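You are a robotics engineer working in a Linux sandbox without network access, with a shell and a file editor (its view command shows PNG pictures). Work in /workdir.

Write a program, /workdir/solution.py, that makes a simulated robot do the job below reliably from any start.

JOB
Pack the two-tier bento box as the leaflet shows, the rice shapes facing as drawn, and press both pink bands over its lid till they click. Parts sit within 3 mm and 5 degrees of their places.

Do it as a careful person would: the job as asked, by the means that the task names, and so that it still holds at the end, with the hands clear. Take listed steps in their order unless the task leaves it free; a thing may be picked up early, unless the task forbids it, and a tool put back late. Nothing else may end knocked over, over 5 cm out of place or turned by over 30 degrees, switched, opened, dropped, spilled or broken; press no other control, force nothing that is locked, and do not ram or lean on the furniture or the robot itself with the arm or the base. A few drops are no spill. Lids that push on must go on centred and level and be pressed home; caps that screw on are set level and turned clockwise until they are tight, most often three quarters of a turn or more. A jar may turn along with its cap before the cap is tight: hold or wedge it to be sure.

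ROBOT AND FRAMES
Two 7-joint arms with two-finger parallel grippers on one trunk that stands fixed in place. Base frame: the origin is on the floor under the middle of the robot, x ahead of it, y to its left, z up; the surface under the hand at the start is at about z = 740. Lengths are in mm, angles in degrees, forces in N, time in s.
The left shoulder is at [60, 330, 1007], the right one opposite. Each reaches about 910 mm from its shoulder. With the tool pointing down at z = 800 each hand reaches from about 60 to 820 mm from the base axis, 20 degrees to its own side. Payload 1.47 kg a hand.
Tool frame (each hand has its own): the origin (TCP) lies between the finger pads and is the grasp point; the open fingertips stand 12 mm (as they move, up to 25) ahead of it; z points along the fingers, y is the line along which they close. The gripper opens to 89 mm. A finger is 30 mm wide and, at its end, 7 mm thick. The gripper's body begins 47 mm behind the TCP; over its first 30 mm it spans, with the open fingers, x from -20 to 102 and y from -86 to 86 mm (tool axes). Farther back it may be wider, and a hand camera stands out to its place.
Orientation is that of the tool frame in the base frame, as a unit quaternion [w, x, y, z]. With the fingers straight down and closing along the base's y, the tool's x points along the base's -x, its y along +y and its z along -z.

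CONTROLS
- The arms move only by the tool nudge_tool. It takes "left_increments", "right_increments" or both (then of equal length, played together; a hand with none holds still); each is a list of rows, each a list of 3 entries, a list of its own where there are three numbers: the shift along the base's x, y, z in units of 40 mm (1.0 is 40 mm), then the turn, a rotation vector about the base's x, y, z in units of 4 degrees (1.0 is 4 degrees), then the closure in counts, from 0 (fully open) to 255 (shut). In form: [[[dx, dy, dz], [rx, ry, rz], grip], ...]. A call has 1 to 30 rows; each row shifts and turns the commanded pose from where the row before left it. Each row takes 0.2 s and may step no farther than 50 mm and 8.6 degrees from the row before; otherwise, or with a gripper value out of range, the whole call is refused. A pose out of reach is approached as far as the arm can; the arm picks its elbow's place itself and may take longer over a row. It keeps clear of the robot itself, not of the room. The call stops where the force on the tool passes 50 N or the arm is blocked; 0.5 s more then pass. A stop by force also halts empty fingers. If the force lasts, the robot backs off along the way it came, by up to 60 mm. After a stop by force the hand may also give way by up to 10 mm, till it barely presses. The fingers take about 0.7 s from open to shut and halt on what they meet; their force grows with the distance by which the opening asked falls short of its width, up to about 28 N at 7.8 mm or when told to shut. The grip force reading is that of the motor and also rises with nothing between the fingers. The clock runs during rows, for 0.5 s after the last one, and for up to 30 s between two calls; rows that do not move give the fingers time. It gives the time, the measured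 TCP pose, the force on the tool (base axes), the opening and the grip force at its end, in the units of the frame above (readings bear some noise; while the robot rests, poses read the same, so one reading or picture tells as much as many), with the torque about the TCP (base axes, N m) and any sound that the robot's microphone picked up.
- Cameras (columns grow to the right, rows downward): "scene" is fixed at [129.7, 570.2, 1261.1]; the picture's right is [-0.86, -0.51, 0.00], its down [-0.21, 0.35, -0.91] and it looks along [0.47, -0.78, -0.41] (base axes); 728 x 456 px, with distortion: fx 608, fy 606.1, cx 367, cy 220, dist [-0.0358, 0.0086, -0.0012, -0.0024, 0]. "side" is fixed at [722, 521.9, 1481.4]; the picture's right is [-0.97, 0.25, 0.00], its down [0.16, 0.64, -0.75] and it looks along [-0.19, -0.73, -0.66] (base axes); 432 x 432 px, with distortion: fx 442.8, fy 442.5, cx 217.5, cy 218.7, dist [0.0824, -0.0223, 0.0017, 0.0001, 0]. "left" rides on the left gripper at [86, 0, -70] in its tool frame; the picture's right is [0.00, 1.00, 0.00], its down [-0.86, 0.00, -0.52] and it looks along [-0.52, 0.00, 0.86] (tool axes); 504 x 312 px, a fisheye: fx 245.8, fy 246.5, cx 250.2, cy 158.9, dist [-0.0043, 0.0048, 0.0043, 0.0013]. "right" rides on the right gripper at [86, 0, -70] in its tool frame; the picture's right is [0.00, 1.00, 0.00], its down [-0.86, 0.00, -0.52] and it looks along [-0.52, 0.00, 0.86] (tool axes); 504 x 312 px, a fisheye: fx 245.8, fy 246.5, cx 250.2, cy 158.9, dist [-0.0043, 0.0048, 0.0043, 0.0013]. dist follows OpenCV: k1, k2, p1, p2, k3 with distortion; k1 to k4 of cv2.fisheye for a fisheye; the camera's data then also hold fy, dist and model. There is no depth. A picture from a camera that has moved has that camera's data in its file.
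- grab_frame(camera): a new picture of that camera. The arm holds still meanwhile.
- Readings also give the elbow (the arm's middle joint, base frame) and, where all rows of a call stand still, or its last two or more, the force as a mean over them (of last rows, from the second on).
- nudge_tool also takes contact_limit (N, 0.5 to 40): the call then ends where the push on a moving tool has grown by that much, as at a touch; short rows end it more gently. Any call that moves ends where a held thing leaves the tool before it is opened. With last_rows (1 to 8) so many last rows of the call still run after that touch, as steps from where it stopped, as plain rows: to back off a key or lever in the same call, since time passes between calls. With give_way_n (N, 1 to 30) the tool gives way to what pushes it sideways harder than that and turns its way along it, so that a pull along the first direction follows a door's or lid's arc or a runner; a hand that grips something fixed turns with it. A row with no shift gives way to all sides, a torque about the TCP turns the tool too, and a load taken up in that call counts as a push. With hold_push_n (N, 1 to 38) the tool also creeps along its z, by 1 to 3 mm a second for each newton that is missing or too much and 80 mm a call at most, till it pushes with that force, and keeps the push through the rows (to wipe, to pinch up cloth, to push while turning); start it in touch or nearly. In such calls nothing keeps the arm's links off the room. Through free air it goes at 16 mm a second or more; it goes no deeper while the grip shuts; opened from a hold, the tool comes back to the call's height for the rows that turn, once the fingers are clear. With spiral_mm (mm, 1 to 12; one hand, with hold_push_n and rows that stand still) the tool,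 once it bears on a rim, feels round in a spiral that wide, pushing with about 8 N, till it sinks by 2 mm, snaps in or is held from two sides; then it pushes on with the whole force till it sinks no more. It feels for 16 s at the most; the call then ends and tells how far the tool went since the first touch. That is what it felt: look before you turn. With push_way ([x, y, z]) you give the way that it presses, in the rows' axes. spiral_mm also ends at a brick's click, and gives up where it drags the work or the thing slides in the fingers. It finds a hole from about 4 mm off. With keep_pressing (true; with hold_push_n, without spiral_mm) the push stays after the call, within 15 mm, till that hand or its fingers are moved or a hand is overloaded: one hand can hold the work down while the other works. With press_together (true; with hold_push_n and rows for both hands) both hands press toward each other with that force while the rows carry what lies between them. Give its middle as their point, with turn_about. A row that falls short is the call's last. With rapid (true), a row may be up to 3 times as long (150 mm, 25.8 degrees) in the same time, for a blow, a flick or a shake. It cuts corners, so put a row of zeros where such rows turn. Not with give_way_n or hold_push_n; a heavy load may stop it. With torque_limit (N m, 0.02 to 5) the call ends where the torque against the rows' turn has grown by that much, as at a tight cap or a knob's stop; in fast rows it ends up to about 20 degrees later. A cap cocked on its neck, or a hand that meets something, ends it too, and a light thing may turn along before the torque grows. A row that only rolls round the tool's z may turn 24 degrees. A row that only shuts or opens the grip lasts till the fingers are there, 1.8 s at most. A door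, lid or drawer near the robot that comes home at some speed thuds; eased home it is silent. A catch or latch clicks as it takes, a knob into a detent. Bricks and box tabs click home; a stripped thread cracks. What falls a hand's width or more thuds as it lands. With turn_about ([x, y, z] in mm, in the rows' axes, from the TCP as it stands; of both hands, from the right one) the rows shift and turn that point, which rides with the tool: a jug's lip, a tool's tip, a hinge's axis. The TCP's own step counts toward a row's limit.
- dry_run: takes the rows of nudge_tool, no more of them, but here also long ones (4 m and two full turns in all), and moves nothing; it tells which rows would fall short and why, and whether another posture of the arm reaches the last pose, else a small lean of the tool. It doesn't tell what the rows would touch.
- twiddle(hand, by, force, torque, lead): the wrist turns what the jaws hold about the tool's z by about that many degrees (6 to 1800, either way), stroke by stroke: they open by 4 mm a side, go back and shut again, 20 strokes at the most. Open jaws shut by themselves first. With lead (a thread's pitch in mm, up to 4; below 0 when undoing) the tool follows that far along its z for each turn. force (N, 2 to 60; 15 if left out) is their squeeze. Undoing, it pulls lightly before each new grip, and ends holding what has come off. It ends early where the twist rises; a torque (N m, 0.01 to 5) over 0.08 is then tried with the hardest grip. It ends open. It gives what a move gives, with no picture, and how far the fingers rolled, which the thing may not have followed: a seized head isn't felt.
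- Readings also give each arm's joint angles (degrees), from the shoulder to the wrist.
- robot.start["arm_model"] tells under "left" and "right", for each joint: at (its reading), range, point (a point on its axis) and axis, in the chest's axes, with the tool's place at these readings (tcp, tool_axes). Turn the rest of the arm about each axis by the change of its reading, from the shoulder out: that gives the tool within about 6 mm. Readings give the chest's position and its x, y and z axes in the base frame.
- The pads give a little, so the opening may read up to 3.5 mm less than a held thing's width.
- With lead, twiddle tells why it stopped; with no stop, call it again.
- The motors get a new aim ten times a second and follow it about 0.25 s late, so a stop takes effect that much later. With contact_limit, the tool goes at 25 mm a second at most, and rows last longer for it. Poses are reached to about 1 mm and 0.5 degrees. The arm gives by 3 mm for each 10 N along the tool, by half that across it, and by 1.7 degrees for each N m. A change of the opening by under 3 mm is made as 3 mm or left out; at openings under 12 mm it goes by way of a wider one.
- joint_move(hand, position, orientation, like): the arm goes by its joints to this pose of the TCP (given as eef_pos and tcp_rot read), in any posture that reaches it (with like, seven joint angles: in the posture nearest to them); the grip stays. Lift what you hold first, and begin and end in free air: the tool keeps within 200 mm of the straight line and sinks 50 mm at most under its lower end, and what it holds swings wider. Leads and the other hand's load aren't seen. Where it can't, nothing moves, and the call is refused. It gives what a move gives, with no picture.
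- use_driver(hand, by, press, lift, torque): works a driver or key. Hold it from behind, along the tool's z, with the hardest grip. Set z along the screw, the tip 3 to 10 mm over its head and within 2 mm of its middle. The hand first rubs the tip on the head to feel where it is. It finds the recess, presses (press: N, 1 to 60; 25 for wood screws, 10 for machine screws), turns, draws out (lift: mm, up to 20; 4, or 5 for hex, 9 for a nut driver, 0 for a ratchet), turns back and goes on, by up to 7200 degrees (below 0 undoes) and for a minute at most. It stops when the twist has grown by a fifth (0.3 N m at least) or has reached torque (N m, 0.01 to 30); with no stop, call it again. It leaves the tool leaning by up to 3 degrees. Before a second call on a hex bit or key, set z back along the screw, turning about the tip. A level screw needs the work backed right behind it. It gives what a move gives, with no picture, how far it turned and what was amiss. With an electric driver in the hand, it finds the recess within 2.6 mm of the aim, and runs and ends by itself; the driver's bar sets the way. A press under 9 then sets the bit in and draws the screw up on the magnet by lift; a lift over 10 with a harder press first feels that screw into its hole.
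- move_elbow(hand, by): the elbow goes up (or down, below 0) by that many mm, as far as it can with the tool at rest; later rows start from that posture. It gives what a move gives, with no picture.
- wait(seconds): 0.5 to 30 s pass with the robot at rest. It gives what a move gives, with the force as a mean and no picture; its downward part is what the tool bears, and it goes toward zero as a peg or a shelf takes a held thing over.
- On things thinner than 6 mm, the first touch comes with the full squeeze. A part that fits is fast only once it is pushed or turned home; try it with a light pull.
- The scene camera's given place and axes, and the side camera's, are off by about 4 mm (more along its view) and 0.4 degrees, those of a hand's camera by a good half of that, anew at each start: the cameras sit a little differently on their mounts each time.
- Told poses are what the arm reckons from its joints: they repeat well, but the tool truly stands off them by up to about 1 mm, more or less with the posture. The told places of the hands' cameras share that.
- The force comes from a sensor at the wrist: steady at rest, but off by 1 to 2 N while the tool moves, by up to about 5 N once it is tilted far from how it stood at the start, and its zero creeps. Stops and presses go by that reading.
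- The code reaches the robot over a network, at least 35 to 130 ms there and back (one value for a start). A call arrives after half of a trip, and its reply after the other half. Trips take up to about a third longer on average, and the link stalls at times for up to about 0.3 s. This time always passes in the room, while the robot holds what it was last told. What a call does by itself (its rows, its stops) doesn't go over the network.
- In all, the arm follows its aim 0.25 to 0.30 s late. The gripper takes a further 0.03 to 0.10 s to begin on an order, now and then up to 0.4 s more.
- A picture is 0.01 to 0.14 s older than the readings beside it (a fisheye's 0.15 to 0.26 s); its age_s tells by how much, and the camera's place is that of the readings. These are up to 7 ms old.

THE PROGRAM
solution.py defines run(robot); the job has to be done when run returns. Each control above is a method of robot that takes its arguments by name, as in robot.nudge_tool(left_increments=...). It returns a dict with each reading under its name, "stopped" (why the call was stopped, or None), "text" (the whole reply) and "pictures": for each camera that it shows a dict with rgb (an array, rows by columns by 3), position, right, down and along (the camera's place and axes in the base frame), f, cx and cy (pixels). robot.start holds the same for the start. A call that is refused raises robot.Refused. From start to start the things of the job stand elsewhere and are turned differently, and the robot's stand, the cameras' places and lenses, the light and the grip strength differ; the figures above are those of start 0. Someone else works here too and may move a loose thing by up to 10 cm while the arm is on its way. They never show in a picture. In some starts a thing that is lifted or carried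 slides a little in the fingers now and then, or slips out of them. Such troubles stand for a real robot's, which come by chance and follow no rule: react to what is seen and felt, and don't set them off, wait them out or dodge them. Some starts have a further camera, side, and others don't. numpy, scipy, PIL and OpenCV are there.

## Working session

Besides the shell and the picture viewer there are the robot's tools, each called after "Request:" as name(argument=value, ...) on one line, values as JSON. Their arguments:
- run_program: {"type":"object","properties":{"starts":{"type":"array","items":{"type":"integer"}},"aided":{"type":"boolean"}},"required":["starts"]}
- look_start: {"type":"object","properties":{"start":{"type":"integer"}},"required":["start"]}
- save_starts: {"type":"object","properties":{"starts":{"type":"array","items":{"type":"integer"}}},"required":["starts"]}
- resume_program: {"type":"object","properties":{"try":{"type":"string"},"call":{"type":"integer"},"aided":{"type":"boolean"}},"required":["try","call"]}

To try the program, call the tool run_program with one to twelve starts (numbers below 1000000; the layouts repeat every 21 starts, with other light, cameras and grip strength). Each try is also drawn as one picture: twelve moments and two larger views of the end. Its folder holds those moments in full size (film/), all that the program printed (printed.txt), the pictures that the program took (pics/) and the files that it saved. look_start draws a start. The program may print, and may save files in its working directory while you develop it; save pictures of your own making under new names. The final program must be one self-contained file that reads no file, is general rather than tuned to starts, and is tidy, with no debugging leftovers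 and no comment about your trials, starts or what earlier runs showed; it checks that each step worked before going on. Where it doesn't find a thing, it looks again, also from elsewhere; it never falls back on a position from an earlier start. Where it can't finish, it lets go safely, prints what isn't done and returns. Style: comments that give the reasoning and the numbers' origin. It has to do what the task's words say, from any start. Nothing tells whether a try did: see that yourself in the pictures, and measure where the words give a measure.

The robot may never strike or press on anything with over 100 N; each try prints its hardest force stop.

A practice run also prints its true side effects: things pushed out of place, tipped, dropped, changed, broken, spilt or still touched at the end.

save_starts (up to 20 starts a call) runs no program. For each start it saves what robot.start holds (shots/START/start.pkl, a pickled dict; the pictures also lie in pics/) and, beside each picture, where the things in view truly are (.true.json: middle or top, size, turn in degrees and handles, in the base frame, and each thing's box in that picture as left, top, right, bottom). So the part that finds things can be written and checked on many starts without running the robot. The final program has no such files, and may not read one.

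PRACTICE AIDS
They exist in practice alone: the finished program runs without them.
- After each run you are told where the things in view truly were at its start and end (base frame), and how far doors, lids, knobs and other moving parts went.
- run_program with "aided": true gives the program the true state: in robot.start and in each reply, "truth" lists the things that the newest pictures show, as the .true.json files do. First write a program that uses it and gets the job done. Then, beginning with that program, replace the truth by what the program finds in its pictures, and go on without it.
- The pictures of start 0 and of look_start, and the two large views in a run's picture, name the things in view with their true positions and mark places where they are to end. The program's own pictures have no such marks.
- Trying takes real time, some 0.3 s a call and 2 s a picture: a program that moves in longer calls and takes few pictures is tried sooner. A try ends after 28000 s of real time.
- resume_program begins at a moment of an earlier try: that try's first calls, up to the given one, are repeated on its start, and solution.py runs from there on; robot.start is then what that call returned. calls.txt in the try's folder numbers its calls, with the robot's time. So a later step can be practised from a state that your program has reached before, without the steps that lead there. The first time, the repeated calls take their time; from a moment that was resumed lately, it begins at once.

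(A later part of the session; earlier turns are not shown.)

```bash
cd /workdir && cat src/f_grasps.py src/z_dev.py
```

```text
# --------------------------------------------------------------------------------------- grasps

# Openings: on the way in, where the pads touch, as asked for to hold, and to let go. Hard parts
# get the full grip. Food gives by 1 to 2 N a millimetre and dents from 7 N on, so it is squeezed
# by 2 to 3 mm.
Jaws = namedtuple('Jaws', 'wide width grip loose')
# pose: the tool in the thing's frame. packs: whether the thing can be put in its place with it.
Grasp = namedtuple('Grasp', 'pose jaws cost packs')
# The hand stands this far off before it takes a thing and after it has let go.
HOVER = 55.0


def grasps(tip, ways, jaws, leans, packs=True, eases=((0, 0),), cost=0.0):
    """Grasps with the fingertips at a point of the thing. Way 0 closes along its y. The hand may
    lean about the closing line, a lean over 0 raising the camera. An ease moves the tips aside
    and up."""
    return [Grasp(shift(*tip) @ turn(z=way) @ shift(z=up) @ turn(y=lean) @ DOWN @ shift(aside, 0, -tip_ahead(jaws.width)),
                  jaws, cost + (lean / 30) ** 2 + abs(aside) / 7 + up / 4, packs)
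            for way in ways for lean in leans for aside, up in eases]


def fetching(tip, ways, jaws, ups=(0, 4, 8), cost=0.0):
    """Grasps for getting a thing out of a tight or far place, onto the open table."""
    return grasps(tip, ways, jaws, (0, -15, 15, -24, 24, -33, 33, -45, 45, 57), False,
                  list(itertools.product((0, -6, 6), ups)), cost)


def laid(side, lying):
    """Grasps that were given for a thing on its side, in the thing's own frame."""
    return [grasp._replace(pose=inverse(side) @ grasp.pose, packs=False) for grasp in lying]


def round_grasps(kind, level, jaws, ups):
    """Fetching grasps for a round part: as it stands, with the tips at a level, and as it lies,
    with the tips 6 mm under its axis."""
    side, = SHAPES[kind].sides
    lying = fetching(carry(side, (level + 4) * UP) - 6 * UP, (90, 270), jaws, (0, 2), cost=1)
    return fetching(level * UP, (0,), jaws, ups) + laid(side, lying)


def rice_grasps(kind):
    """A rice shape is packed with the pads at its front and back. Its sides are nowhere so
    slanted that the pads would slip, so it can be fetched any way round."""
    shape, result = SHAPES[kind], []
    for way in range(0, shape.repeat, 15):
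        points = carry(turn(z=-way), shape.corners)
        low, high = points[:, 1].min(), points[:, 1].max()
        # Along the pads, the contacts are where the two outermost parts face each other.
        ends = [points[np.abs(points[:, 1] - end) < .3, 0].mean() for end in (low, high)]
        tip = carry(turn(z=way), np.array([np.mean(ends), (low + high) / 2, 10]))
        jaws = Jaws(*high - low + np.array([13, 0, -2.2, 6.4]))
        result += fetching(tip, (way,), jaws, cost=abs(ends[0] - ends[1]) / 15)
        if way == 0:
            result += grasps(tip, (0, 180), jaws, (0, -15, 15))
    return result


def wall_grasps(rim):
    """The box or the tier is pinched by the middle of a wall, 15 mm deep."""
    jaws, leans = Jaws(22, 4, 0, 14), (0, -15, 15, -25, 25)
    return (grasps((0, 46, rim - 15), (0, 180), jaws, leans)
            + grasps((85, 0, rim - 15), (90, 270), jaws, leans, cost=.5))


def ball_grasps(chord, width):
    """Only when a ball is held above its middle do the fingers fit into the tier."""
    return (grasps((0, 0, 16.5), (0,), Jaws(38, width - 2, chord, 25.3), (0,))
            + fetching((0, 0, 8), (0,), Jaws(38, width, width - 2.5, 34), (0, 2)))


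GRASPS = {
    'box': wall_grasps(45),
    'tier': wall_grasps(51),
    'lid': grasps((0, 0, 25), (90,), Jaws(66, 48, 0, 58), (0, -15, 15, -25, 25, -35, 35))
    + grasps((0, 0, 25), (0,), Jaws(32, 14, 0, 24), (0, -15, 15, -25, 25)),
    # The tips must not stand out under the band's 8 mm bar, or they would land on the lid.
    'band': grasps((0, 0, 95), (90,), Jaws(40, 22, 0, 28), (0,))
    + fetching((0, 0, 90), (90,), Jaws(40, 22, 0, 32), (0,))
    + [grasp for y in (-51, 51)
       for grasp in laid(FLAT, grasps((66, y, 3), (0, 180), Jaws(24, 4, 0, 16), (0, 20, 35, 45, 55)))],
    # A divider that lies flat is taken by its long edges, with the fingers' corners down on the
    # table, and stood on its end. From there it can be taken by its faces.
    'divider': grasps((0, 0, 22), (90,), Jaws(17, 4, 0, 12), (0, -15, 15, -25, 25, -45, 45), eases=((0, 0), (0, 3)))
    + [grasp for lean in (0, 20, 45) for grasp in laid(FLAT, grasps(
        (16.5, lean / 3, 15.5 * np.sin(np.radians(lean)) - 1.8), (90,), Jaws(45, 33, 0, 42), (lean,)))],
    'heart': rice_grasps('heart'),
    'triangle': rice_grasps('triangle'),
    # There is no room for fingers beside a cup in the tier, so it is packed from within: the
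    # leaning fingers dip one corner in and spread.
    'cup': grasps((0, 0, 14), (0,), Jaws(14, 21.5, 24, 14), (36, 49), eases=((15, 0),), cost=-3)
    + round_grasps('cup', 11, Jaws(52, 39, 37.5, 47), (0, 3)),
    'roll': grasps((0, 0, 19.5), (0,), Jaws(47, 35.3, 33, 37.5), (0,))
    + round_grasps('roll', 11, Jaws(47, 35.3, 33, 42), (0, 4, 8)),
    'pot': grasps((0, 0, 21), (0,), Jaws(42, 29.4, 27.5, 32), (0,))
    + round_grasps('pot', 16, Jaws(42, 29.4, 27.5, 36), (0, 4)),
    'fish cake': grasps((0, 0, 13), (0,), Jaws(46, 33.8, 31, 36), (0,))
    + round_grasps('fish cake', 8, Jaws(46, 33.8, 31, 41), (0, 3, 6)),
    'tomato': ball_grasps(21, 25.8),
    'meatball': ball_grasps(21.6, 26.4),
}

# What the leaflet shows, in its order. Places are in the holder's frame: x along it to the
# right, y to the back. The tier's compartments are too narrow for the fingers' outer bosses, so
# some food is let go from a small drop, or tilted with its inner edge down and the hand leaning
# away from the wall.
Step = namedtuple('Step', 'kind holder place drop tilt', defaults=(1.0, 0))
STEPS = [
    Step('divider', 'box', (-28.3, 0, 4), 0), Step('divider', 'box', (28.3, 0, 4), 0),
    Step('heart', 'box', (-57, 0, 4)), Step('triangle', 'box', (0, 0, 4)), Step('heart', 'box', (57, 0, 4)),
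    Step('tier', 'box', (0, 0, 39), 0),
    Step('divider', 'tier', (-28.3, 0, 10), 0), Step('divider', 'tier', (28.3, 0, 10), 0),
    Step('cup', 'tier', (-57, 21.5, 10)), Step('cup', 'tier', (-57, -21.5, 10)),
    Step('meatball', 'tier', (-57, 21.5, 11.5), 3.5), Step('tomato', 'tier', (-57, -21.5, 11.5), 3.5),
    Step('roll', 'tier', (0, 21.5, 10), 7.5), Step('roll', 'tier', (0, -21.5, 10), 7.5),
    Step('fish cake', 'tier', (57, -21, 10), 1, 20), Step('pot', 'tier', (57, 21, 10), 3.5, 13),
    Step('lid', 'tier', (0, 0, 45), 0),
    Step('band', 'lid', (-55, 0, -74), 0), Step('band', 'lid', (55, 0, -74), 0),
]


def releases(step):
    """The poses, in the holder's frame, at which a step's part may be let go."""
    x, y, z = step.place
    shape = SHAPES[step.kind]
    inner_edge = (x, y - np.sign(y) * shape.radius, z)
    pose = shift(z=step.drop) @ about(inner_edge, turn(x=np.sign(y) * step.tilt)) @ shift(x, y, z)
    return [pose @ turn(z=yaw) for yaw in range(0, 360, shape.repeat or (180 if step.tilt else 90))]


def backed_off(tool, by):
    """The tool drawn back as steeply as it can without its pads touching what is between them."""
    return shift(*by * unit(UP - tool[:3, 1] * tool[2, 1])) @ tool


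def difficulty(hand, tool, opening, thing, tight):
    """What speaks against a hand coming in to a pose. The boxes round the hand are a little
    generous, so a gap of just under nothing may do, but under the tight one it costs much."""
    # A hand leaning by over 63 degrees has its wrist down among the parts.
    if tool[2, 2] > -.45:
        return np.inf
    gap = 8.0
    for by in (0, 12, 30, HOVER):
        gap = min(gap, hand.gap(backed_off(tool, by), opening, thing, gap))
        if gap < -.7:
            return np.inf
    hemmed = all(any(hand.gap(shift(*by * way) @ backed_off(tool, HOVER), opening, thing, 8) < 8 for by in (35, 70))
                 for way in (UP, -tool[:3, 2]))
    low = hand.posture(tool)
    high = low and hand.posture(backed_off(tool, HOVER), low[0])
    cost = (8 - gap) / 4 + 3 * max(tight - gap, 0) + 3 * hemmed + tilt_of(tool @ DOWN) / 40
    return low[1] + cost if high else np.inf


class Carry:
    """How a hand takes a thing and where it lets it go. held: the thing in the tool's frame.
    choice: which of the goals it goes to. goal: the thing's pose on release, which may differ from
    that by a symmetry. release: the same in its holder's frame, if it is packed."""

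    def __init__(self, hand, thing, jaws, held=None, choice=None, goal=None):
        self.hand, self.thing, self.jaws, self.held, self.choice, self.goal = hand, thing, jaws, held, choice, goal
        self.release = None
        # Where the thing came from, and how often it was offered to its place.
        self.origin, self.offers = None, 0


def plan_carry(hands, thing, goals, packing):
    """The easiest Carry to one of the goals, or None. hands and goals come with a cost each. A
    grip that has failed on the thing before costs more."""
    best, lowest = None, np.inf
    usable = [grasp for grasp in GRASPS[thing.kind] if grasp.packs == packing or not (packing or thing.kind in FOOD)]
    for grasp, (hand, cost) in itertools.product(sorted(usable, key=lambda grasp: grasp.cost), hands):
        cost += grasp.cost
        if cost + 1 > lowest:
            continue
        helds = [inverse(symmetry @ grasp.pose) for symmetry in thing.shape.symmetries]
        takes = [difficulty(hand, thing.pose @ inverse(held), grasp.jaws.wide, thing, 2)
                 + 2 * sum(tried.hand is hand and np.allclose(tried.held, held) for tried in thing.tried)
                 for held in helds]
        cost, held, widest = cost + min(takes), helds[np.argmin(takes)], max(grasp.jaws.grip, grasp.jaws.loose)
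        for choice, (goal, extra) in enumerate(goals):
            if cost + extra < lowest:
                tool = goal @ grasp.pose
                total = cost + extra + difficulty(hand, tool, widest, thing, 0 if packing else 2)
                if total < lowest:
                    best, lowest = Carry(hand, thing, grasp.jaws, held, choice, tool @ held), total
    return best


# ---- dev hooks
import time as _t, traceback as _tb, pickle as _pk
_K={'bento box':'box','bento lid':'lid','cherry tomato':'tomato','green divider':'divider','heart onigiri':'heart','meatball':'meatball','omelette roll':'roll','orange food cup':'cup','triangle onigiri':'triangle','upper bento tier':'tier','fish cake':'fish cake'}
def _kind(n): return _K.get(n) or ('band' if 'band' in n else 'pot' if 'pot' in n or 'sauce' in n else n)
_S={'t':0,'truth':[],'n':0,'calls':0}
_L=open('log.txt','w')
def _log(*a): print(f"{_S['t']:.0f}s c{_S['calls']} p{_S['n']}",*a,file=_L,flush=True)
def _f(p): return f"{p[0,3]:.1f},{p[1,3]:.1f},{p[2,3]:.1f} y{yaw_of(p):.1f} t{tilt_of(p):.1f}"
def _tru(th):
    c=[t for t in _S['truth'] or [] if _kind(t['name'])==th.kind]
    if not c: return None
    m=th.middle if th.kind!='triangle' else carry(th.pose,np.array([0,4.1,13]))
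    t=min(c,key=lambda t:np.linalg.norm(t['centre']-m)); return t
def _ts(th):
    t=_tru(th)
    if not t: return ''
    e=th.middle-t['centre']
    return f"| true {t['centre']} y{t['yaw']} t{t['tilt']} err {e.round(1)}"+(f" dy{wrap(yaw_of(th.pose)-t['yaw'],th.shape.repeat):.1f}" if th.shape.repeat else '')
class _R:
    def __init__(s,r): s.r=r;s.start=r.start;s.Refused=r.Refused
    def __getattr__(s,n):
        def g(**k):
            r=getattr(s.r,n)(**k);_S['calls']+=1;_S['t']=r.get('time_s',_S['t'])
            if n=='grab_frame': _S['n']+=1;_S['truth']=r.get('truth')
            if r.get('stopped') or r.get('heard'): _log('   ..',n,(r.get('stopped') or '').replace('; the commanded pose now lies on the row\'s line, as far along as the tool got','').replace('the force on the tool changed by as much as was asked','touch'),r.get('heard') or '',[ (r[h+'_eef_pos'],r[h+'_wrist_force']) for h in('left','right') if h+'_increments' in k or k.get('hand')==h])
            return r
        return g
def _wrap(cls,name,pre=None,post=None):
    o=getattr(cls,name)
    def w(*a,**k):
        if pre: pre(*a,**k)
        r=o(*a,**k)
        if post: post(r,*a,**k)
        return r
    setattr(cls,name,w)
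_fit=fit
def fit(*a,**k):
    r=_fit(*a,**k);_S['fit']=r;return r
def _m(): r=_S['fit'];return f"m{r.merit:.2f} e{r.edges:.2f} w{r.weakest:.2f}"
_fr=[]
def _frame(r,h): _fr.append({k:v for k,v in r.items() if k!='rgb'}|{'side':h.side,'joints':h.joints,'left':h.world.left,'n':_S['n'],'truth':_S['truth'],'mount':h.mount,'white':h.white,'things':[(t.kind,t.pose) for t in h.world.things],'wall':h.world.wall})
_wrap(Hand,'frame',post=_frame)
_wrap(World,'explain',post=lambda r,*a:_S.__setitem__('ex',r))
_wrap(Job,'survey',post=lambda r,j:_log('survey wall',j.world.wall,'leaf',j.world.things[0].pose[:2,3],' '.join(f"{t.kind}:{t.score:.2f}" for t in j.world.things[1:])))
_wrap(Job,'pack',pre=lambda j,s:_log('==',s.kind,s.place))
_wrap(Job,'locate',post=lambda r,j,t:_log(' locate',t.kind,_f(t.pose),f"m{_S['ex'].merit:.2f}",_ts(t)))
_wrap(Job,'set_aside',pre=lambda j,t,*a:_log(' ASIDE',t.kind))
_wrap(Job,'make_room',pre=lambda j,t,*a:_log(' ROOM',t.kind))
_wrap(Job,'take',pre=lambda j,c:_log(' take',c.hand.side,_f(c.thing.pose@inverse(c.held)@DOWN),np.array(c.jaws)))
_wrap(Hand,'grasp',pre=lambda h,t,*a:_log('  hover',_f(t.pose),_m(),_ts(t)),post=lambda r,h,*a:_log('  grip',h.opening,h.squeeze,h.force))
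_wrap(Job,'check_load',pre=lambda j:j.hand.load and _S.get('ln')!=_S['n'] and (_S.__setitem__('ln',_S['n']) or _log('  load',j.hand.opening,j.hand.squeeze,_ts(j.hand.load) if j.plan.release is not None else '')))
def _press(h,o=Hand.press):
    n=h.nudge;t=[];p=h.tool[:3,3].copy()
    def w(*a,**k): r=n(*a,**k);t.append(f"{h.tool[:3,3]-p}{h.force.round()}");return r
    h.nudge=w;r=o(h);del h.nudge;_log('  PRESS',r,*t[1::2][-6:],t[-2]);return r
Hand.press=_press
_wrap(Hand,'shut',post=lambda r,h,w:h.squeeze<1.2 and w!=24 and _log('  weak',w,h.opening,h.squeeze))
_wrap(Job,'measure_stack',post=lambda r,j,h,p:_log('  stack','' if r else 'MOVED',_f(h.pose),_m(),_ts(h)))
_wrap(Job,'let_go',pre=lambda j,*a:_log('  release',_f(j.hand.tool@j.hand.held),j.hand.force,j.hand.squeeze))
def _err(r,j,s,h,t):
    a,b=_tru(h),_tru(t);x=''
    if a and b: x=f"true {(turn(z=-yaw_of(h.pose))[:3,:3]@(np.array(b['centre'])-a['centre']-(t.kind=='triangle')*4.1*turn(z=b['yaw'])[:3,1]))[:2]-s.place[:2]} y{b['yaw']-a['yaw']} t{b['tilt']} z{b['foot_top_z'][0]}"
    _log('  RESULT',t.kind,r,_f(inverse(h.pose@shift(*s.place))@t.pose),_m(),x)
_wrap(Job,'inspect',post=lambda r,j,s,h:_err(r,j,s,h,j.done[s]))
_wrap(Job,'drag',pre=lambda j,t,g:_log(' DRAG',t.kind))
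_o=Setback.__init__
def _sb(s,*a): _o(s,*a);_log(' SETBACK',a[0][:60],_m() if 'fit' in _S else '')
Setback.__init__=_sb
np.set_printoptions(precision=1,suppress=True,linewidth=200)
_run=run
def run(robot):
    t0=_t.time()
    import threading,os,sys
    def bark():
        _log('WATCHDOG',''.join(_tb.format_stack(sys._current_frames()[me]))[-1500:]);_pk.dump(_fr,open('frames.pkl','wb'));os._exit(1)
    me=threading.get_ident();dog=threading.Timer(4200,bark);dog.daemon=True;dog.start()
    try: _run(_R(robot))
    except Exception: _log(_tb.format_exc()[-900:]);print('CRASH',_tb.format_exc()[-100:])
    dog.cancel();_pk.dump(_fr,open('frames.pkl','wb'))
    print(f"end {_S['t']:.0f}s calls {_S['calls']} pics {_S['n']} real {_t.time()-t0:.0f}")
```

```bash
cd /workdir && sed -n 1,260p src/g_job.py
```

```text
# -------------------------------------------------------------------------------------- the job

# Pictures are aimed 10 degrees above the optical axis, where the fingers hide nothing.
SIGHT = turn(y=-21)[:3, 2]
# Points all over the part of the table that the hands reach.
SURVEY = {'left': [(430, 40), (520, 170), (740, 120), (650, -20)],
          'right': [(400, -420), (400, -180), (500, -330), (620, -200), (820, -230), (720, -330), (830, -440),
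                    (620, -440)]}
# Both arms reach here from all sides, and the kit stands farther out.
WORKPLACE = (350, -40)
# A fit with less merit than this is not believed.
SURE = .16
# Parts may be 3 mm and 5 degrees off; measuring them takes up to 0.8 mm and 1.3 degrees of that.
ALLOWED, WANTED = np.array([3, 5]), np.array([2.2, 3.7])


class Job:
    def __init__(self, robot):
        self.world = World()
        self.hands = [Hand(side, robot, self.world) for side in ('left', 'right')]
        self.hands[0].other, self.hands[1].other = self.hands[::-1]
        self.hand = self.hands[1]
        # The box and all that is in it or on it.
        self.stack = []
        # The part that each step has packed.
        self.done = {}
        self.errors = {}
        # Whether the band that was put on last has yet to click.
        self.unlatched = False
        # The carry that was begun last.
        self.plan = Carry(self.hand, None, Jaws(OPEN, 0, 0, 0))

    # ------------------------------------------------------------------------------- looking

    def use(self, hand):
        """One hand works while the other rests."""
        hand.other.park()
        self.hand = hand

    def hand_costs(self):
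        return [(hand, float(hand is not self.hand)) for hand in self.hands]

    def face(self, point, reach, slant=0, earlier=(), hands=None):
        """Brings a camera to see a point from some distance and slant, and from another side
        than the earlier pictures did; if from straight above, then turned another way."""
        for reach in reach + np.array([0, 35, 80, 150]):
            options, found = [], []
            for (hand, cost), yaw, lean in itertools.product(hands or self.hand_costs(), range(0, 360, 30),
                                                             (-30, -10, 5, 21, 50)):
                tool = turn(z=yaw) @ turn(y=lean) @ DOWN
                sight = tool[:3, :3] @ SIGHT
                cost += abs(angle_between(sight, -UP) - slant) / 12 + 4 * hidden(
                    point[None], point - reach * sight, self.world.between(point))[0]
                for picture in earlier:
                    apart = (sight, point - picture.eye) if slant else (tool[:3, 1], picture.tool[:3, 1])
                    cost += max((50 if slant else 90) - angle_between(*apart), 0) / 8
                options.append((cost, hand, shift(*point - reach * sight) @ tool @ shift(*-MOUNT[:3, 3])))
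            for cost, hand, tool in sorted(options, key=lambda option: option[0]):
                if found and cost > min(option[0] for option in found):
                    break
                posture = hand.gap(tool) >= MARGIN and hand.posture(tool)
                if posture:
                    found.append((cost + posture[1], hand, tool))
            for _, hand, tool in sorted(found, key=lambda option: option[0])[:3]:
                self.use(hand)
                if hand.route(tool):
                    return hand.travel(tool)
        raise Setback('no camera gets there')

    def picture_of(self, point, reach, slant=0, earlier=()):
        self.face(point, reach, slant, earlier)
        return self.hand.look()

    def survey(self):
        """Finds the room's bounds and every part of the kit."""
        world, right, pictures = self.world, self.hands[1], []
        world.reset()
        right.go(shift(y=max(-300 - right.tool[1, 3], 0)) @ right.aim)
        right.settle()
        for hand in self.hands:
            frames = []
            for x, y in SURVEY[hand.side]:
                self.face(np.array([x, y, TABLE]), 300, 15, hands=[(hand, 0)])
                frames.append(hand.frame())
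            hand.mount, hand.white = find_mount(frames), find_white(frames)
            pictures += [Picture(frame, hand.mount, hand.white) for frame in frames]
        world.find_wall(pictures)
        world.find_leaflets(pictures)
        for kinds in KIT:
            found = world.search(kinds, pictures)
            if len(found) < len(kinds):
                pictures += self.sweep()
                found = world.search(kinds, pictures)
            if len(found) < len(kinds) and kinds != ['tray']:
                raise Setback(f'a part is missing ({" or ".join(set(kinds))})')
            world.things += found
            world.mark_left()
        world.add_rack(pictures)
        world.find_left(pictures)
        world.floor = TABLE

    def sweep(self):
        """New pictures of the whole table, from elsewhere."""
        return [self.picture_of(np.array([x + 30, y, TABLE]), 270, 30) for aims in SURVEY.values() for x, y in aims]

    def leads(self, thing):
        """Where a thing may be: where it was, round each place where it may have left the hand
        or been moved to, and at last anywhere on the table."""
        was = thing.pose
        if not thing.missing:
            yield was
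        for x, y in [pose[:2, 3] for pose in thing.traces[:2] + [was]]:
            pictures = []
            for _ in range(3):
                pictures.append(self.picture_of(np.array([x, y, TABLE]), 300, 15, pictures))
            yield from self.world.search_again(thing, pictures, (x, y), 150)
        yield from self.world.search_again(thing, self.sweep(), was[:2, 3], 1000)

    def locate(self, thing):
        """Measures a loose thing from near by."""
        world, reach, was = self.world, 150 + thing.shape.radius, thing.pose
        for thing.pose in self.leads(thing):
            near = [self.picture_of(thing.middle, reach, 25)]
            near.append(self.picture_of(thing.middle, reach, 25, near))
            result = max(world.explain(thing, near, *thing.middle[:2], yaw_of(thing.pose)),
                         world.refine(thing, thing.pose, near), key=credit)
            if result.merit > .8 * SURE:
                thing.steady = bool(thing.pictures) and distance(thing.pose, result.pose) < 3
                thing.pose, thing.pictures, thing.missing, thing.traces = result.pose, near, False, []
                return world.mark_left()
            thing.pose = was
        raise Setback(f'the {thing.kind} is not to be seen')

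    def measure_stack(self, holder, picture):
        """Fits the holder in a picture, and all that is packed goes with it. Returns whether it
        was where it had been."""
        result = fit(holder, holder.pose, [picture], self.world.things, STANDING, (8, 5, 3, 2, 2), picture)
        found = result.merit > .7 * SURE and result.all_round
        motion = (result.pose if found else self.find_stack(holder)) @ inverse(holder.pose)
        for thing in self.stack:
            thing.pose = motion @ thing.pose
        return found

    def find_stack(self, holder):
        """Looks down from higher up, keeping whatever the hand holds as it hangs."""
        hand, pictures = self.hand, []
        x, y = holder.pose[:2, 3]
        upright = turn(*rotation_between(np.eye(4), hand.tool))
        for aside in ((0, 0), (0, 90), (0, -90), (80, 0)):
            tool = shift(x + aside[0], y + aside[1], holder.skin[2][2] + 190) @ upright
            if hand.route(tool):
                hand.travel(tool)
                pictures.append(hand.look())
        loose = [thing for thing in self.world.things if thing not in self.stack and thing is not hand.load]
        grid = cells((x - 210, x + 210), (y - 210, y + 210))
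        red = section(grid, holder.pose[2, 3] + holder.shape.section, pictures, lambda p: p.share('red'), loose)
        # Whoever moved the box is taken not to have turned it round.
        starts = [shift(x, y, holder.pose[2, 3]) @ turn(z=wrap(yaw - yaw_of(holder.pose), 180) + yaw_of(holder.pose))
                  for _, x, y, yaw in spots(holder.shape, grid, *red, 3)]
        best = max((fit(holder, start, pictures, loose, STANDING, (12, 9, 6, 4, 2, 2)) for start in starts),
                   key=lambda result: result.merit, default=Fit(None))
        if best.merit < .5 * SURE:
            raise Setback('the box is not to be seen')
        return best.pose

    # ------------------------------------------------------------------------------ carrying

    def loose(self):
        return [thing for thing in self.world.of(*GRASPS) if thing not in self.stack]

    def take(self, plan):
        hand, thing, jaws, world = plan.hand, plan.thing, plan.jaws, self.world
        thing.tried.append(plan)
        self.use(hand)
        hand.open(jaws.wide)
        tool = thing.pose @ inverse(plan.held)
        hand.travel(backed_off(tool, HOVER), then=tool)
        picture = hand.look()
        freedom = FREE if 5 < tilt_of(thing.pose) < 50 else NEARLY_STANDING
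        result = fit(thing, thing.pose, thing.pictures + [picture], world.things, freedom, anchor=picture)
        here = fit(thing, result.pose, [picture], world.things, STANDING, (3, 2), picture)
        seen = here.edges > .14 and (here.all_round or thing.kind not in ('box', 'tier', 'lid'))
        if not (seen and distance(here.pose, thing.pose) < 9 or thing.steady):
            raise Setback(f'the {thing.kind} has moved')
        thing.pose, thing.pictures, self.plan, plan.origin = result.pose, [], plan, result.pose
        tool = thing.pose @ inverse(plan.held)
        hand.go(backed_off(tool, 25))
        # In a tight place the fingers may brush something on the last millimetres.
        hand.move(tool, 5, contact_limit=5)
        if distance(hand.tool, tool) > 2.5:
            raise Setback(f'something is in the way at the {thing.kind}')
        hand.grasp(thing, jaws, plan.held)
        hand.go(shift(z=10) @ hand.aim, 5)
        hand.go(shift(z=HOVER - 10) @ hand.aim)
        thing.tried = []

    def check_load(self):
        """The jaws shut when a hard part has slipped out. The light grip on food tells less, so
        food is carried on as if it were there, and missed when it is next looked at."""
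        thing = self.hand.load
        if thing and self.hand.opening < max(self.plan.jaws.width - 6, 2):
            self.hand.load = None
            thing.pose, thing.missing = self.world.set_down(thing, thing.traces[0])[0], True
            raise Setback(f'the {thing.kind} has slipped out')

    def let_go(self):
        hand = self.hand
        hand.load = None
        hand.open(self.plan.jaws.loose)
        hand.go(backed_off(hand.aim, 15), 5)
        hand.go(backed_off(hand.aim, HOVER - 15))

    def stands(self, thing, near, yaws):
        """Poses for letting a thing go on clear parts of the table, with their costs. Food rights
        itself from a tilt of 15 degrees, which spares the hand that much of a steep lean. What
        lies out of reach for standing it up may first be laid down nearer."""
        tilts = [(np.eye(4), 0)]
        if thing.kind in FOOD:
            tilts += [(turn(*15 * np.array(axis)), 2) for axis in ((0, 1), (0, -1), (1, 0), (-1, 0))]
        if tilt_of(thing.pose) > 50:
            tilts += [(side, 24 if side is FLAT else 12) for side in thing.shape.sides]
        places = self.world.clear_places(thing, near, turn(z=yaws[0]))
        level = TABLE + (1 if thing.kind in FOOD else -.5)
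        return [(shift(x, y, level - carry(tilt, thing.shape.corners)[:, 2].min()) @ turn(z=yaw) @ tilt, cost + more)
                for tilt, more in tilts for x, y, cost in places for yaw in yaws]

    def put_down(self, goal):
        hand, thing = self.hand, self.hand.load
        hand.travel(shift(z=30) @ goal @ inverse(hand.held))
        self.check_load()
        hand.move(goal @ inverse(hand.held), 4, contact_limit=4)
        self.let_go()
        if tilt_of(thing.pose) < 50:
            thing.pose = self.world.set_down(thing, shift(*thing.pose[:3, 3]) @ turn(z=yaw_of(thing.pose)))[0]

    def set_aside(self, thing, near, yaws=range(0, 360, 45)):
        """Stands a thing on a clear place. Returns whether there was a way to do so."""
        goals = self.stands(thing, near, yaws)
        while plan := plan_carry(self.hand_costs(), thing, goals, False):
            # If it cannot be stood up at once, it has to be left where the next grasp gets it on.
            goal, cost = goals.pop(plan.choice)
            better = [other for other in goals if other[1] < cost - 6]
            with self.world.without([thing]):
                if tilt_of(goal) < 50 or plan_carry(self.hand_costs(), Thing(thing.kind, goal), better, False):
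                    break
        if plan:
            self.take(plan)
            self.put_down(plan.goal)
        return bool(plan)

    def make_room(self, thing, goals, packing):
        """Sets aside the neighbour that is most in the way of taking a thing."""
        near = [other for other in self.loose() if other is not thing and other.kind != 'divider'
                and distance(other.pose, thing.pose) < other.shape.radius + 150]
        with self.world.without(near):
            plan = near and plan_carry(self.hand_costs(), thing, goals, packing)
        if not plan:
            return False
```

```bash
cd /workdir && sed -n 261,500p src/g_job.py
```

```text
        tool = thing.pose @ inverse(plan.held)
        fixed = [other for other in self.world.things if other not in near]

        def gap(other):
            with self.world.without(fixed + [third for third in near if third is not other]):
                return min(plan.hand.gap(backed_off(tool, by), plan.jaws.wide) for by in (0, 30))

        other = min(near, key=gap)
        self.locate(other)
        return self.set_aside(other, other.middle[:2] + 120 * unit(other.middle - thing.middle)[:2])

    def recover(self):
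        """Brings the hand back into free air after a setback, with its load if it still has it."""
        hand = self.hand
        hand.call('wait', seconds=.5)
        hand.aim = hand.tool
        if not hand.load and hand.opening < self.plan.jaws.loose and self.plan.jaws.wide > self.plan.jaws.grip:
            hand.open(self.plan.jaws.loose)
        for _ in range(6):
            if hand.gap(hand.tool) >= MARGIN or hand.move(backed_off(hand.aim, 20), 7):
                break
        self.check_load()

    def persist(self, action, *arguments):
        """Has several goes at something."""
        for attempt in range(10):
            try:
                if attempt:
                    self.recover()
                return action(*arguments)
            except Setback as setback:
                reason = setback
        raise reason

    # ------------------------------------------------------------------------------- packing

    def bring_box(self):
        """Where the box stands at first, only one arm may reach it, and tall parts are near."""
        box, = self.world.of('box')
        if self.hand.load:
            self.put_down(self.plan.goal)
        while distance(box.pose, shift(*WORKPLACE, TABLE)) > 30:
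            self.locate(box)
            if self.set_aside(box, WORKPLACE, (-90, 90)):
                break
            if not self.make_room(box, self.stands(box, WORKPLACE, (-90, 90)), False):
                raise Setback('no hand can take the box')
        # The leaflet's front is the side that faces the robot.
        box.pose = box.pose @ turn(z=180 * (yaw_of(box.pose) > 0))
        self.stack = [box]
        self.measure_stack(box, self.picture_of(box.middle, 220))

    def fetch(self, step, holder):
        """Gets a part into a hand in such a way that it can be packed. Where its place allows no
        such grip, food is first stood elsewhere; for other parts room is made."""
        thing = min((thing for thing in self.loose() if thing.kind == step.kind),
                    key=lambda thing: distance(thing.pose, holder.pose))
        goals, aside = [(holder.pose @ pose, 0) for pose in releases(step)], holder.middle[:2] + (60, -200)
        for _ in range(4):
            self.locate(thing)
            upright = tilt_of(thing.pose) < 5
            direct = thing.kind not in FOOD or (upright and len(thing.tried) < 2)
            if direct and (plan := plan_carry(self.hand_costs(), thing, goals, True)):
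                plan.release = inverse(holder.pose) @ plan.goal
                return self.take(plan)
            if upright and thing.kind not in FOOD and self.make_room(thing, goals, True):
                continue
            if not (self.set_aside(thing, aside)
                    or self.make_room(thing, self.stands(thing, aside, range(0, 360, 45)), False)):
                break
        raise Setback(f'no hand can take the {step.kind}')

    def vantage(self, holder, over):
        """The pose near to one over the holder from which the holder is measured best."""
        hand, best = self.hand, (np.inf, over)
        load = Thing(hand.load.kind, hand.load.pose)
        for x, y, z in itertools.product((0, -35, -70, 35), (0, -50, 50), (0, 30)):
            tool = shift(*(turn(z=yaw_of(over @ DOWN)) @ DOWN)[:3, :3] @ (x, y, -z)) @ over
            load.pose = tool @ hand.held
            view = View(hand.lens, tool, hand.opening, hand.mount)
            cost = uncertainty(holder, view, self.stack + [load]) + np.linalg.norm((x, y, z)) / 250
            if cost < best[0] and hand.gap(tool) >= MARGIN and hand.posture(tool):
                best = cost, tool
        return best[1]

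    def insert(self, step, holder):
        hand, thing, release, food = self.hand, self.hand.load, self.plan.release, step.kind in FOOD
        rise = max(part.skin[2][2] for part in self.stack) + 18 - (holder.pose @ release)[2, 3]
        for _ in range(3):
            hand.travel(self.vantage(holder, shift(z=rise) @ holder.pose @ release @ inverse(hand.held)))
            if self.measure_stack(holder, hand.look()):
                break
        self.check_load()
        tool = holder.pose @ release @ inverse(hand.held)
        self.plan.offers += 1
        hand.go(shift(z=rise) @ tool)
        hand.go(shift(z=rise - 12) @ tool, 6)
        # Hard parts are pressed lightly onto their seats. Food may touch down a little early.
        stopped = hand.move(shift(z=-3 * (not food)) @ tool, 4, contact_limit=4 if food else 5)
        # The tier and the lid stand 6 mm too high if they miss their seat, the others more.
        high = hand.tool[2, 3] - tool[2, 3]
        if 'left the tool' in (stopped or '') or high > (3.5 if step.kind in ('tier', 'lid') else 5 if food else 8):
            raise Setback(f'the {step.kind} does not go in')
        self.check_load()
        self.unlatched = step.kind == 'band' and not hand.press()
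        hand.load, thing.pose, self.done[step] = None, holder.pose @ shift(*step.place), thing
        self.stack.append(thing)
        if step.kind == 'divider':
            holder.riders.append(thing)
        if step.kind == 'cup':
            thing.shape = PACKED_CUP
        self.let_go()

    def unpack(self, step, holder):
        thing = self.done.pop(step)
        self.stack.remove(thing)
        thing.shape = SHAPES[thing.kind]
        if thing in holder.riders:
            holder.riders.remove(thing)

    def latch(self, step, holder):
        """A band that slid in the jaws before it clicked is pressed with the shut fingertips."""
        hand = self.hand
        tool = self.done[step].pose @ shift(z=100) @ turn(z=yaw_of(inverse(holder.pose) @ hand.aim @ DOWN))
        tool = tool @ DOWN @ shift(z=-tip_ahead(0))
        hand.open(0)
        hand.go(shift(z=12) @ tool)
        hand.move(tool, 4, contact_limit=4)
        clicked, self.unlatched = hand.press(), False
        if not clicked:
            self.unpack(step, holder)
            raise Setback('the band does not click')
        hand.go(shift(z=HOVER) @ tool)

    def inspect(self, step, holder):
        """Measures a packed part and its holder in the same picture, so that the arm's error drops
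        out. Returns how far it is from its place in mm and degrees, or None if it is not there.
        Glare may mislead, so a part counts as misplaced only on the median of three pictures."""
        thing, pictures, offs = self.done[step], [], []
        # The tier and the lid hide what they stand on, and cannot sit aside on it.
        covers = step.kind in ('tier', 'lid')
        for _ in range(3):
            pictures.append(self.picture_of(carry(thing.pose, thing.shape.height * UP), 125 + thing.shape.radius,
                                            0, pictures))
            if self.measure_stack(thing if covers else holder, pictures[-1]) and covers:
                return np.zeros(2)
            result = fit(thing, thing.pose, pictures[-1:], self.world.things, STANDING, (8, 5, 3, 2, 2), pictures[-1])
            if result.merit > .6 * SURE:
                off = inverse(holder.pose @ shift(*step.place)) @ result.pose
                offs.append((*off[:2, 3], wrap(yaw_of(off), thing.shape.repeat or 1e-6)))
                x, y, yaw = np.median(offs, 0)
                error = np.array([np.hypot(x, y), abs(yaw)])
                thing.pose, thing.pictures = holder.pose @ shift(*np.add(step.place, (x, y, 0))) @ turn(z=yaw), pictures
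                if (error < WANTED * (1 if len(offs) > 1 else .7)).all():
                    break
        return error if offs else None

    def drag(self, thing, goal):
        """Slides food that no grasp reaches, with the shut fingertips on its top. Food and arm
        give by 0.8 mm a newton together, so 2.5 mm deep is a push of 3 N."""
        tools = [thing.pose @ shift(z=thing.shape.height - 2.5) @ turn(z=yaw - yaw_of(inverse(goal) @ thing.pose))
                 @ DOWN @ shift(z=-tip_ahead(0)) for yaw in range(0, 360, 90)]
        hand, way = self.hand, (goal - thing.pose)[:3, 3]
        tool = min(tools, key=lambda tool: difficulty(hand, tool, 0, thing, 1))
        hand.open(0)
        hand.travel(shift(z=HOVER) @ tool)
        hand.go(shift(z=8) @ tool)
        hand.move(tool, 2, contact_limit=5)
        hand.move(shift(*way) @ hand.aim, 1, contact_limit=5)
        hand.go(shift(z=10) @ hand.aim, 3)
        hand.go(shift(z=HOVER) @ hand.aim)
        hand.open(OPEN)
        thing.pose = goal

    def pack(self, step):
        """Sees to it that a step's part is in its place, correcting it up to three times."""
        holder, = self.world.of(step.holder)
        for correction in range(4):
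            if self.hand.load and self.plan.release is None:
                self.put_down(self.plan.goal)
            # A part that will not go in may have shifted in the jaws.
            if self.hand.load and self.plan.offers >= 2:
                self.put_down(self.plan.origin)
            if step not in self.done:
                if not self.hand.load:
                    self.fetch(step, holder)
                self.insert(step, holder)
            if self.unlatched:
                self.latch(step, holder)
            thing, error = self.done[step], self.inspect(step, holder)
            # What is pressed home or has something in it is left alone.
            final = step.kind == 'band' or any(other.place[:2] == step.place[:2] and other.kind in BALLS
                                               for other in self.done if step.kind == 'cup')
            if error is None and not final:
                self.unpack(step, holder)
                thing.missing = True
                raise Setback(f'the {step.kind} is not in its place')
            if final or correction == 3 or (error < WANTED).all():
                self.errors[step] = error
                return
            if step.kind in ('roll', 'pot', 'fish cake') + BALLS:
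                self.drag(thing, holder.pose @ shift(*step.place))
            else:
                self.unpack(step, holder)
                self.fetch(step, holder)

    def finish(self):
        """Stands back whatever is still held and takes both hands away."""
        if self.hand.load:
            self.put_down(self.plan.origin)
        for hand in self.hand, self.hand.other:
            hand.park()


def run(robot):
    job = Job(robot)
    try:
        job.persist(job.survey)
        job.persist(job.bring_box)
        for i, step in enumerate(STEPS):
            # Later parts may have pushed earlier ones, so all are seen to before they are covered.
            if step.kind in ('tier', 'lid'):
                for earlier in STEPS[:i - 1]:
                    if earlier.holder == step.holder and earlier.kind in FOOD:
                        job.persist(job.pack, earlier)
            job.persist(job.pack, step)
    except Setback as setback:
        print(f'Giving up: {setback}.')
    try:
        job.persist(job.finish)
    except Setback as setback:
        print(f'The hands are not clear: {setback}.')
    missing = [step.kind for step in STEPS if step not in job.done]
    doubtful = [step.kind for step in job.done if job.errors.get(step) is None or (job.errors[step] > ALLOWED).any()]
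    if missing:
        print(f'Not packed: {", ".join(missing)}.')
    if doubtful:
        print(f'Packed, but perhaps not within 3 mm and 5 degrees: {", ".join(doubtful)}.')
```

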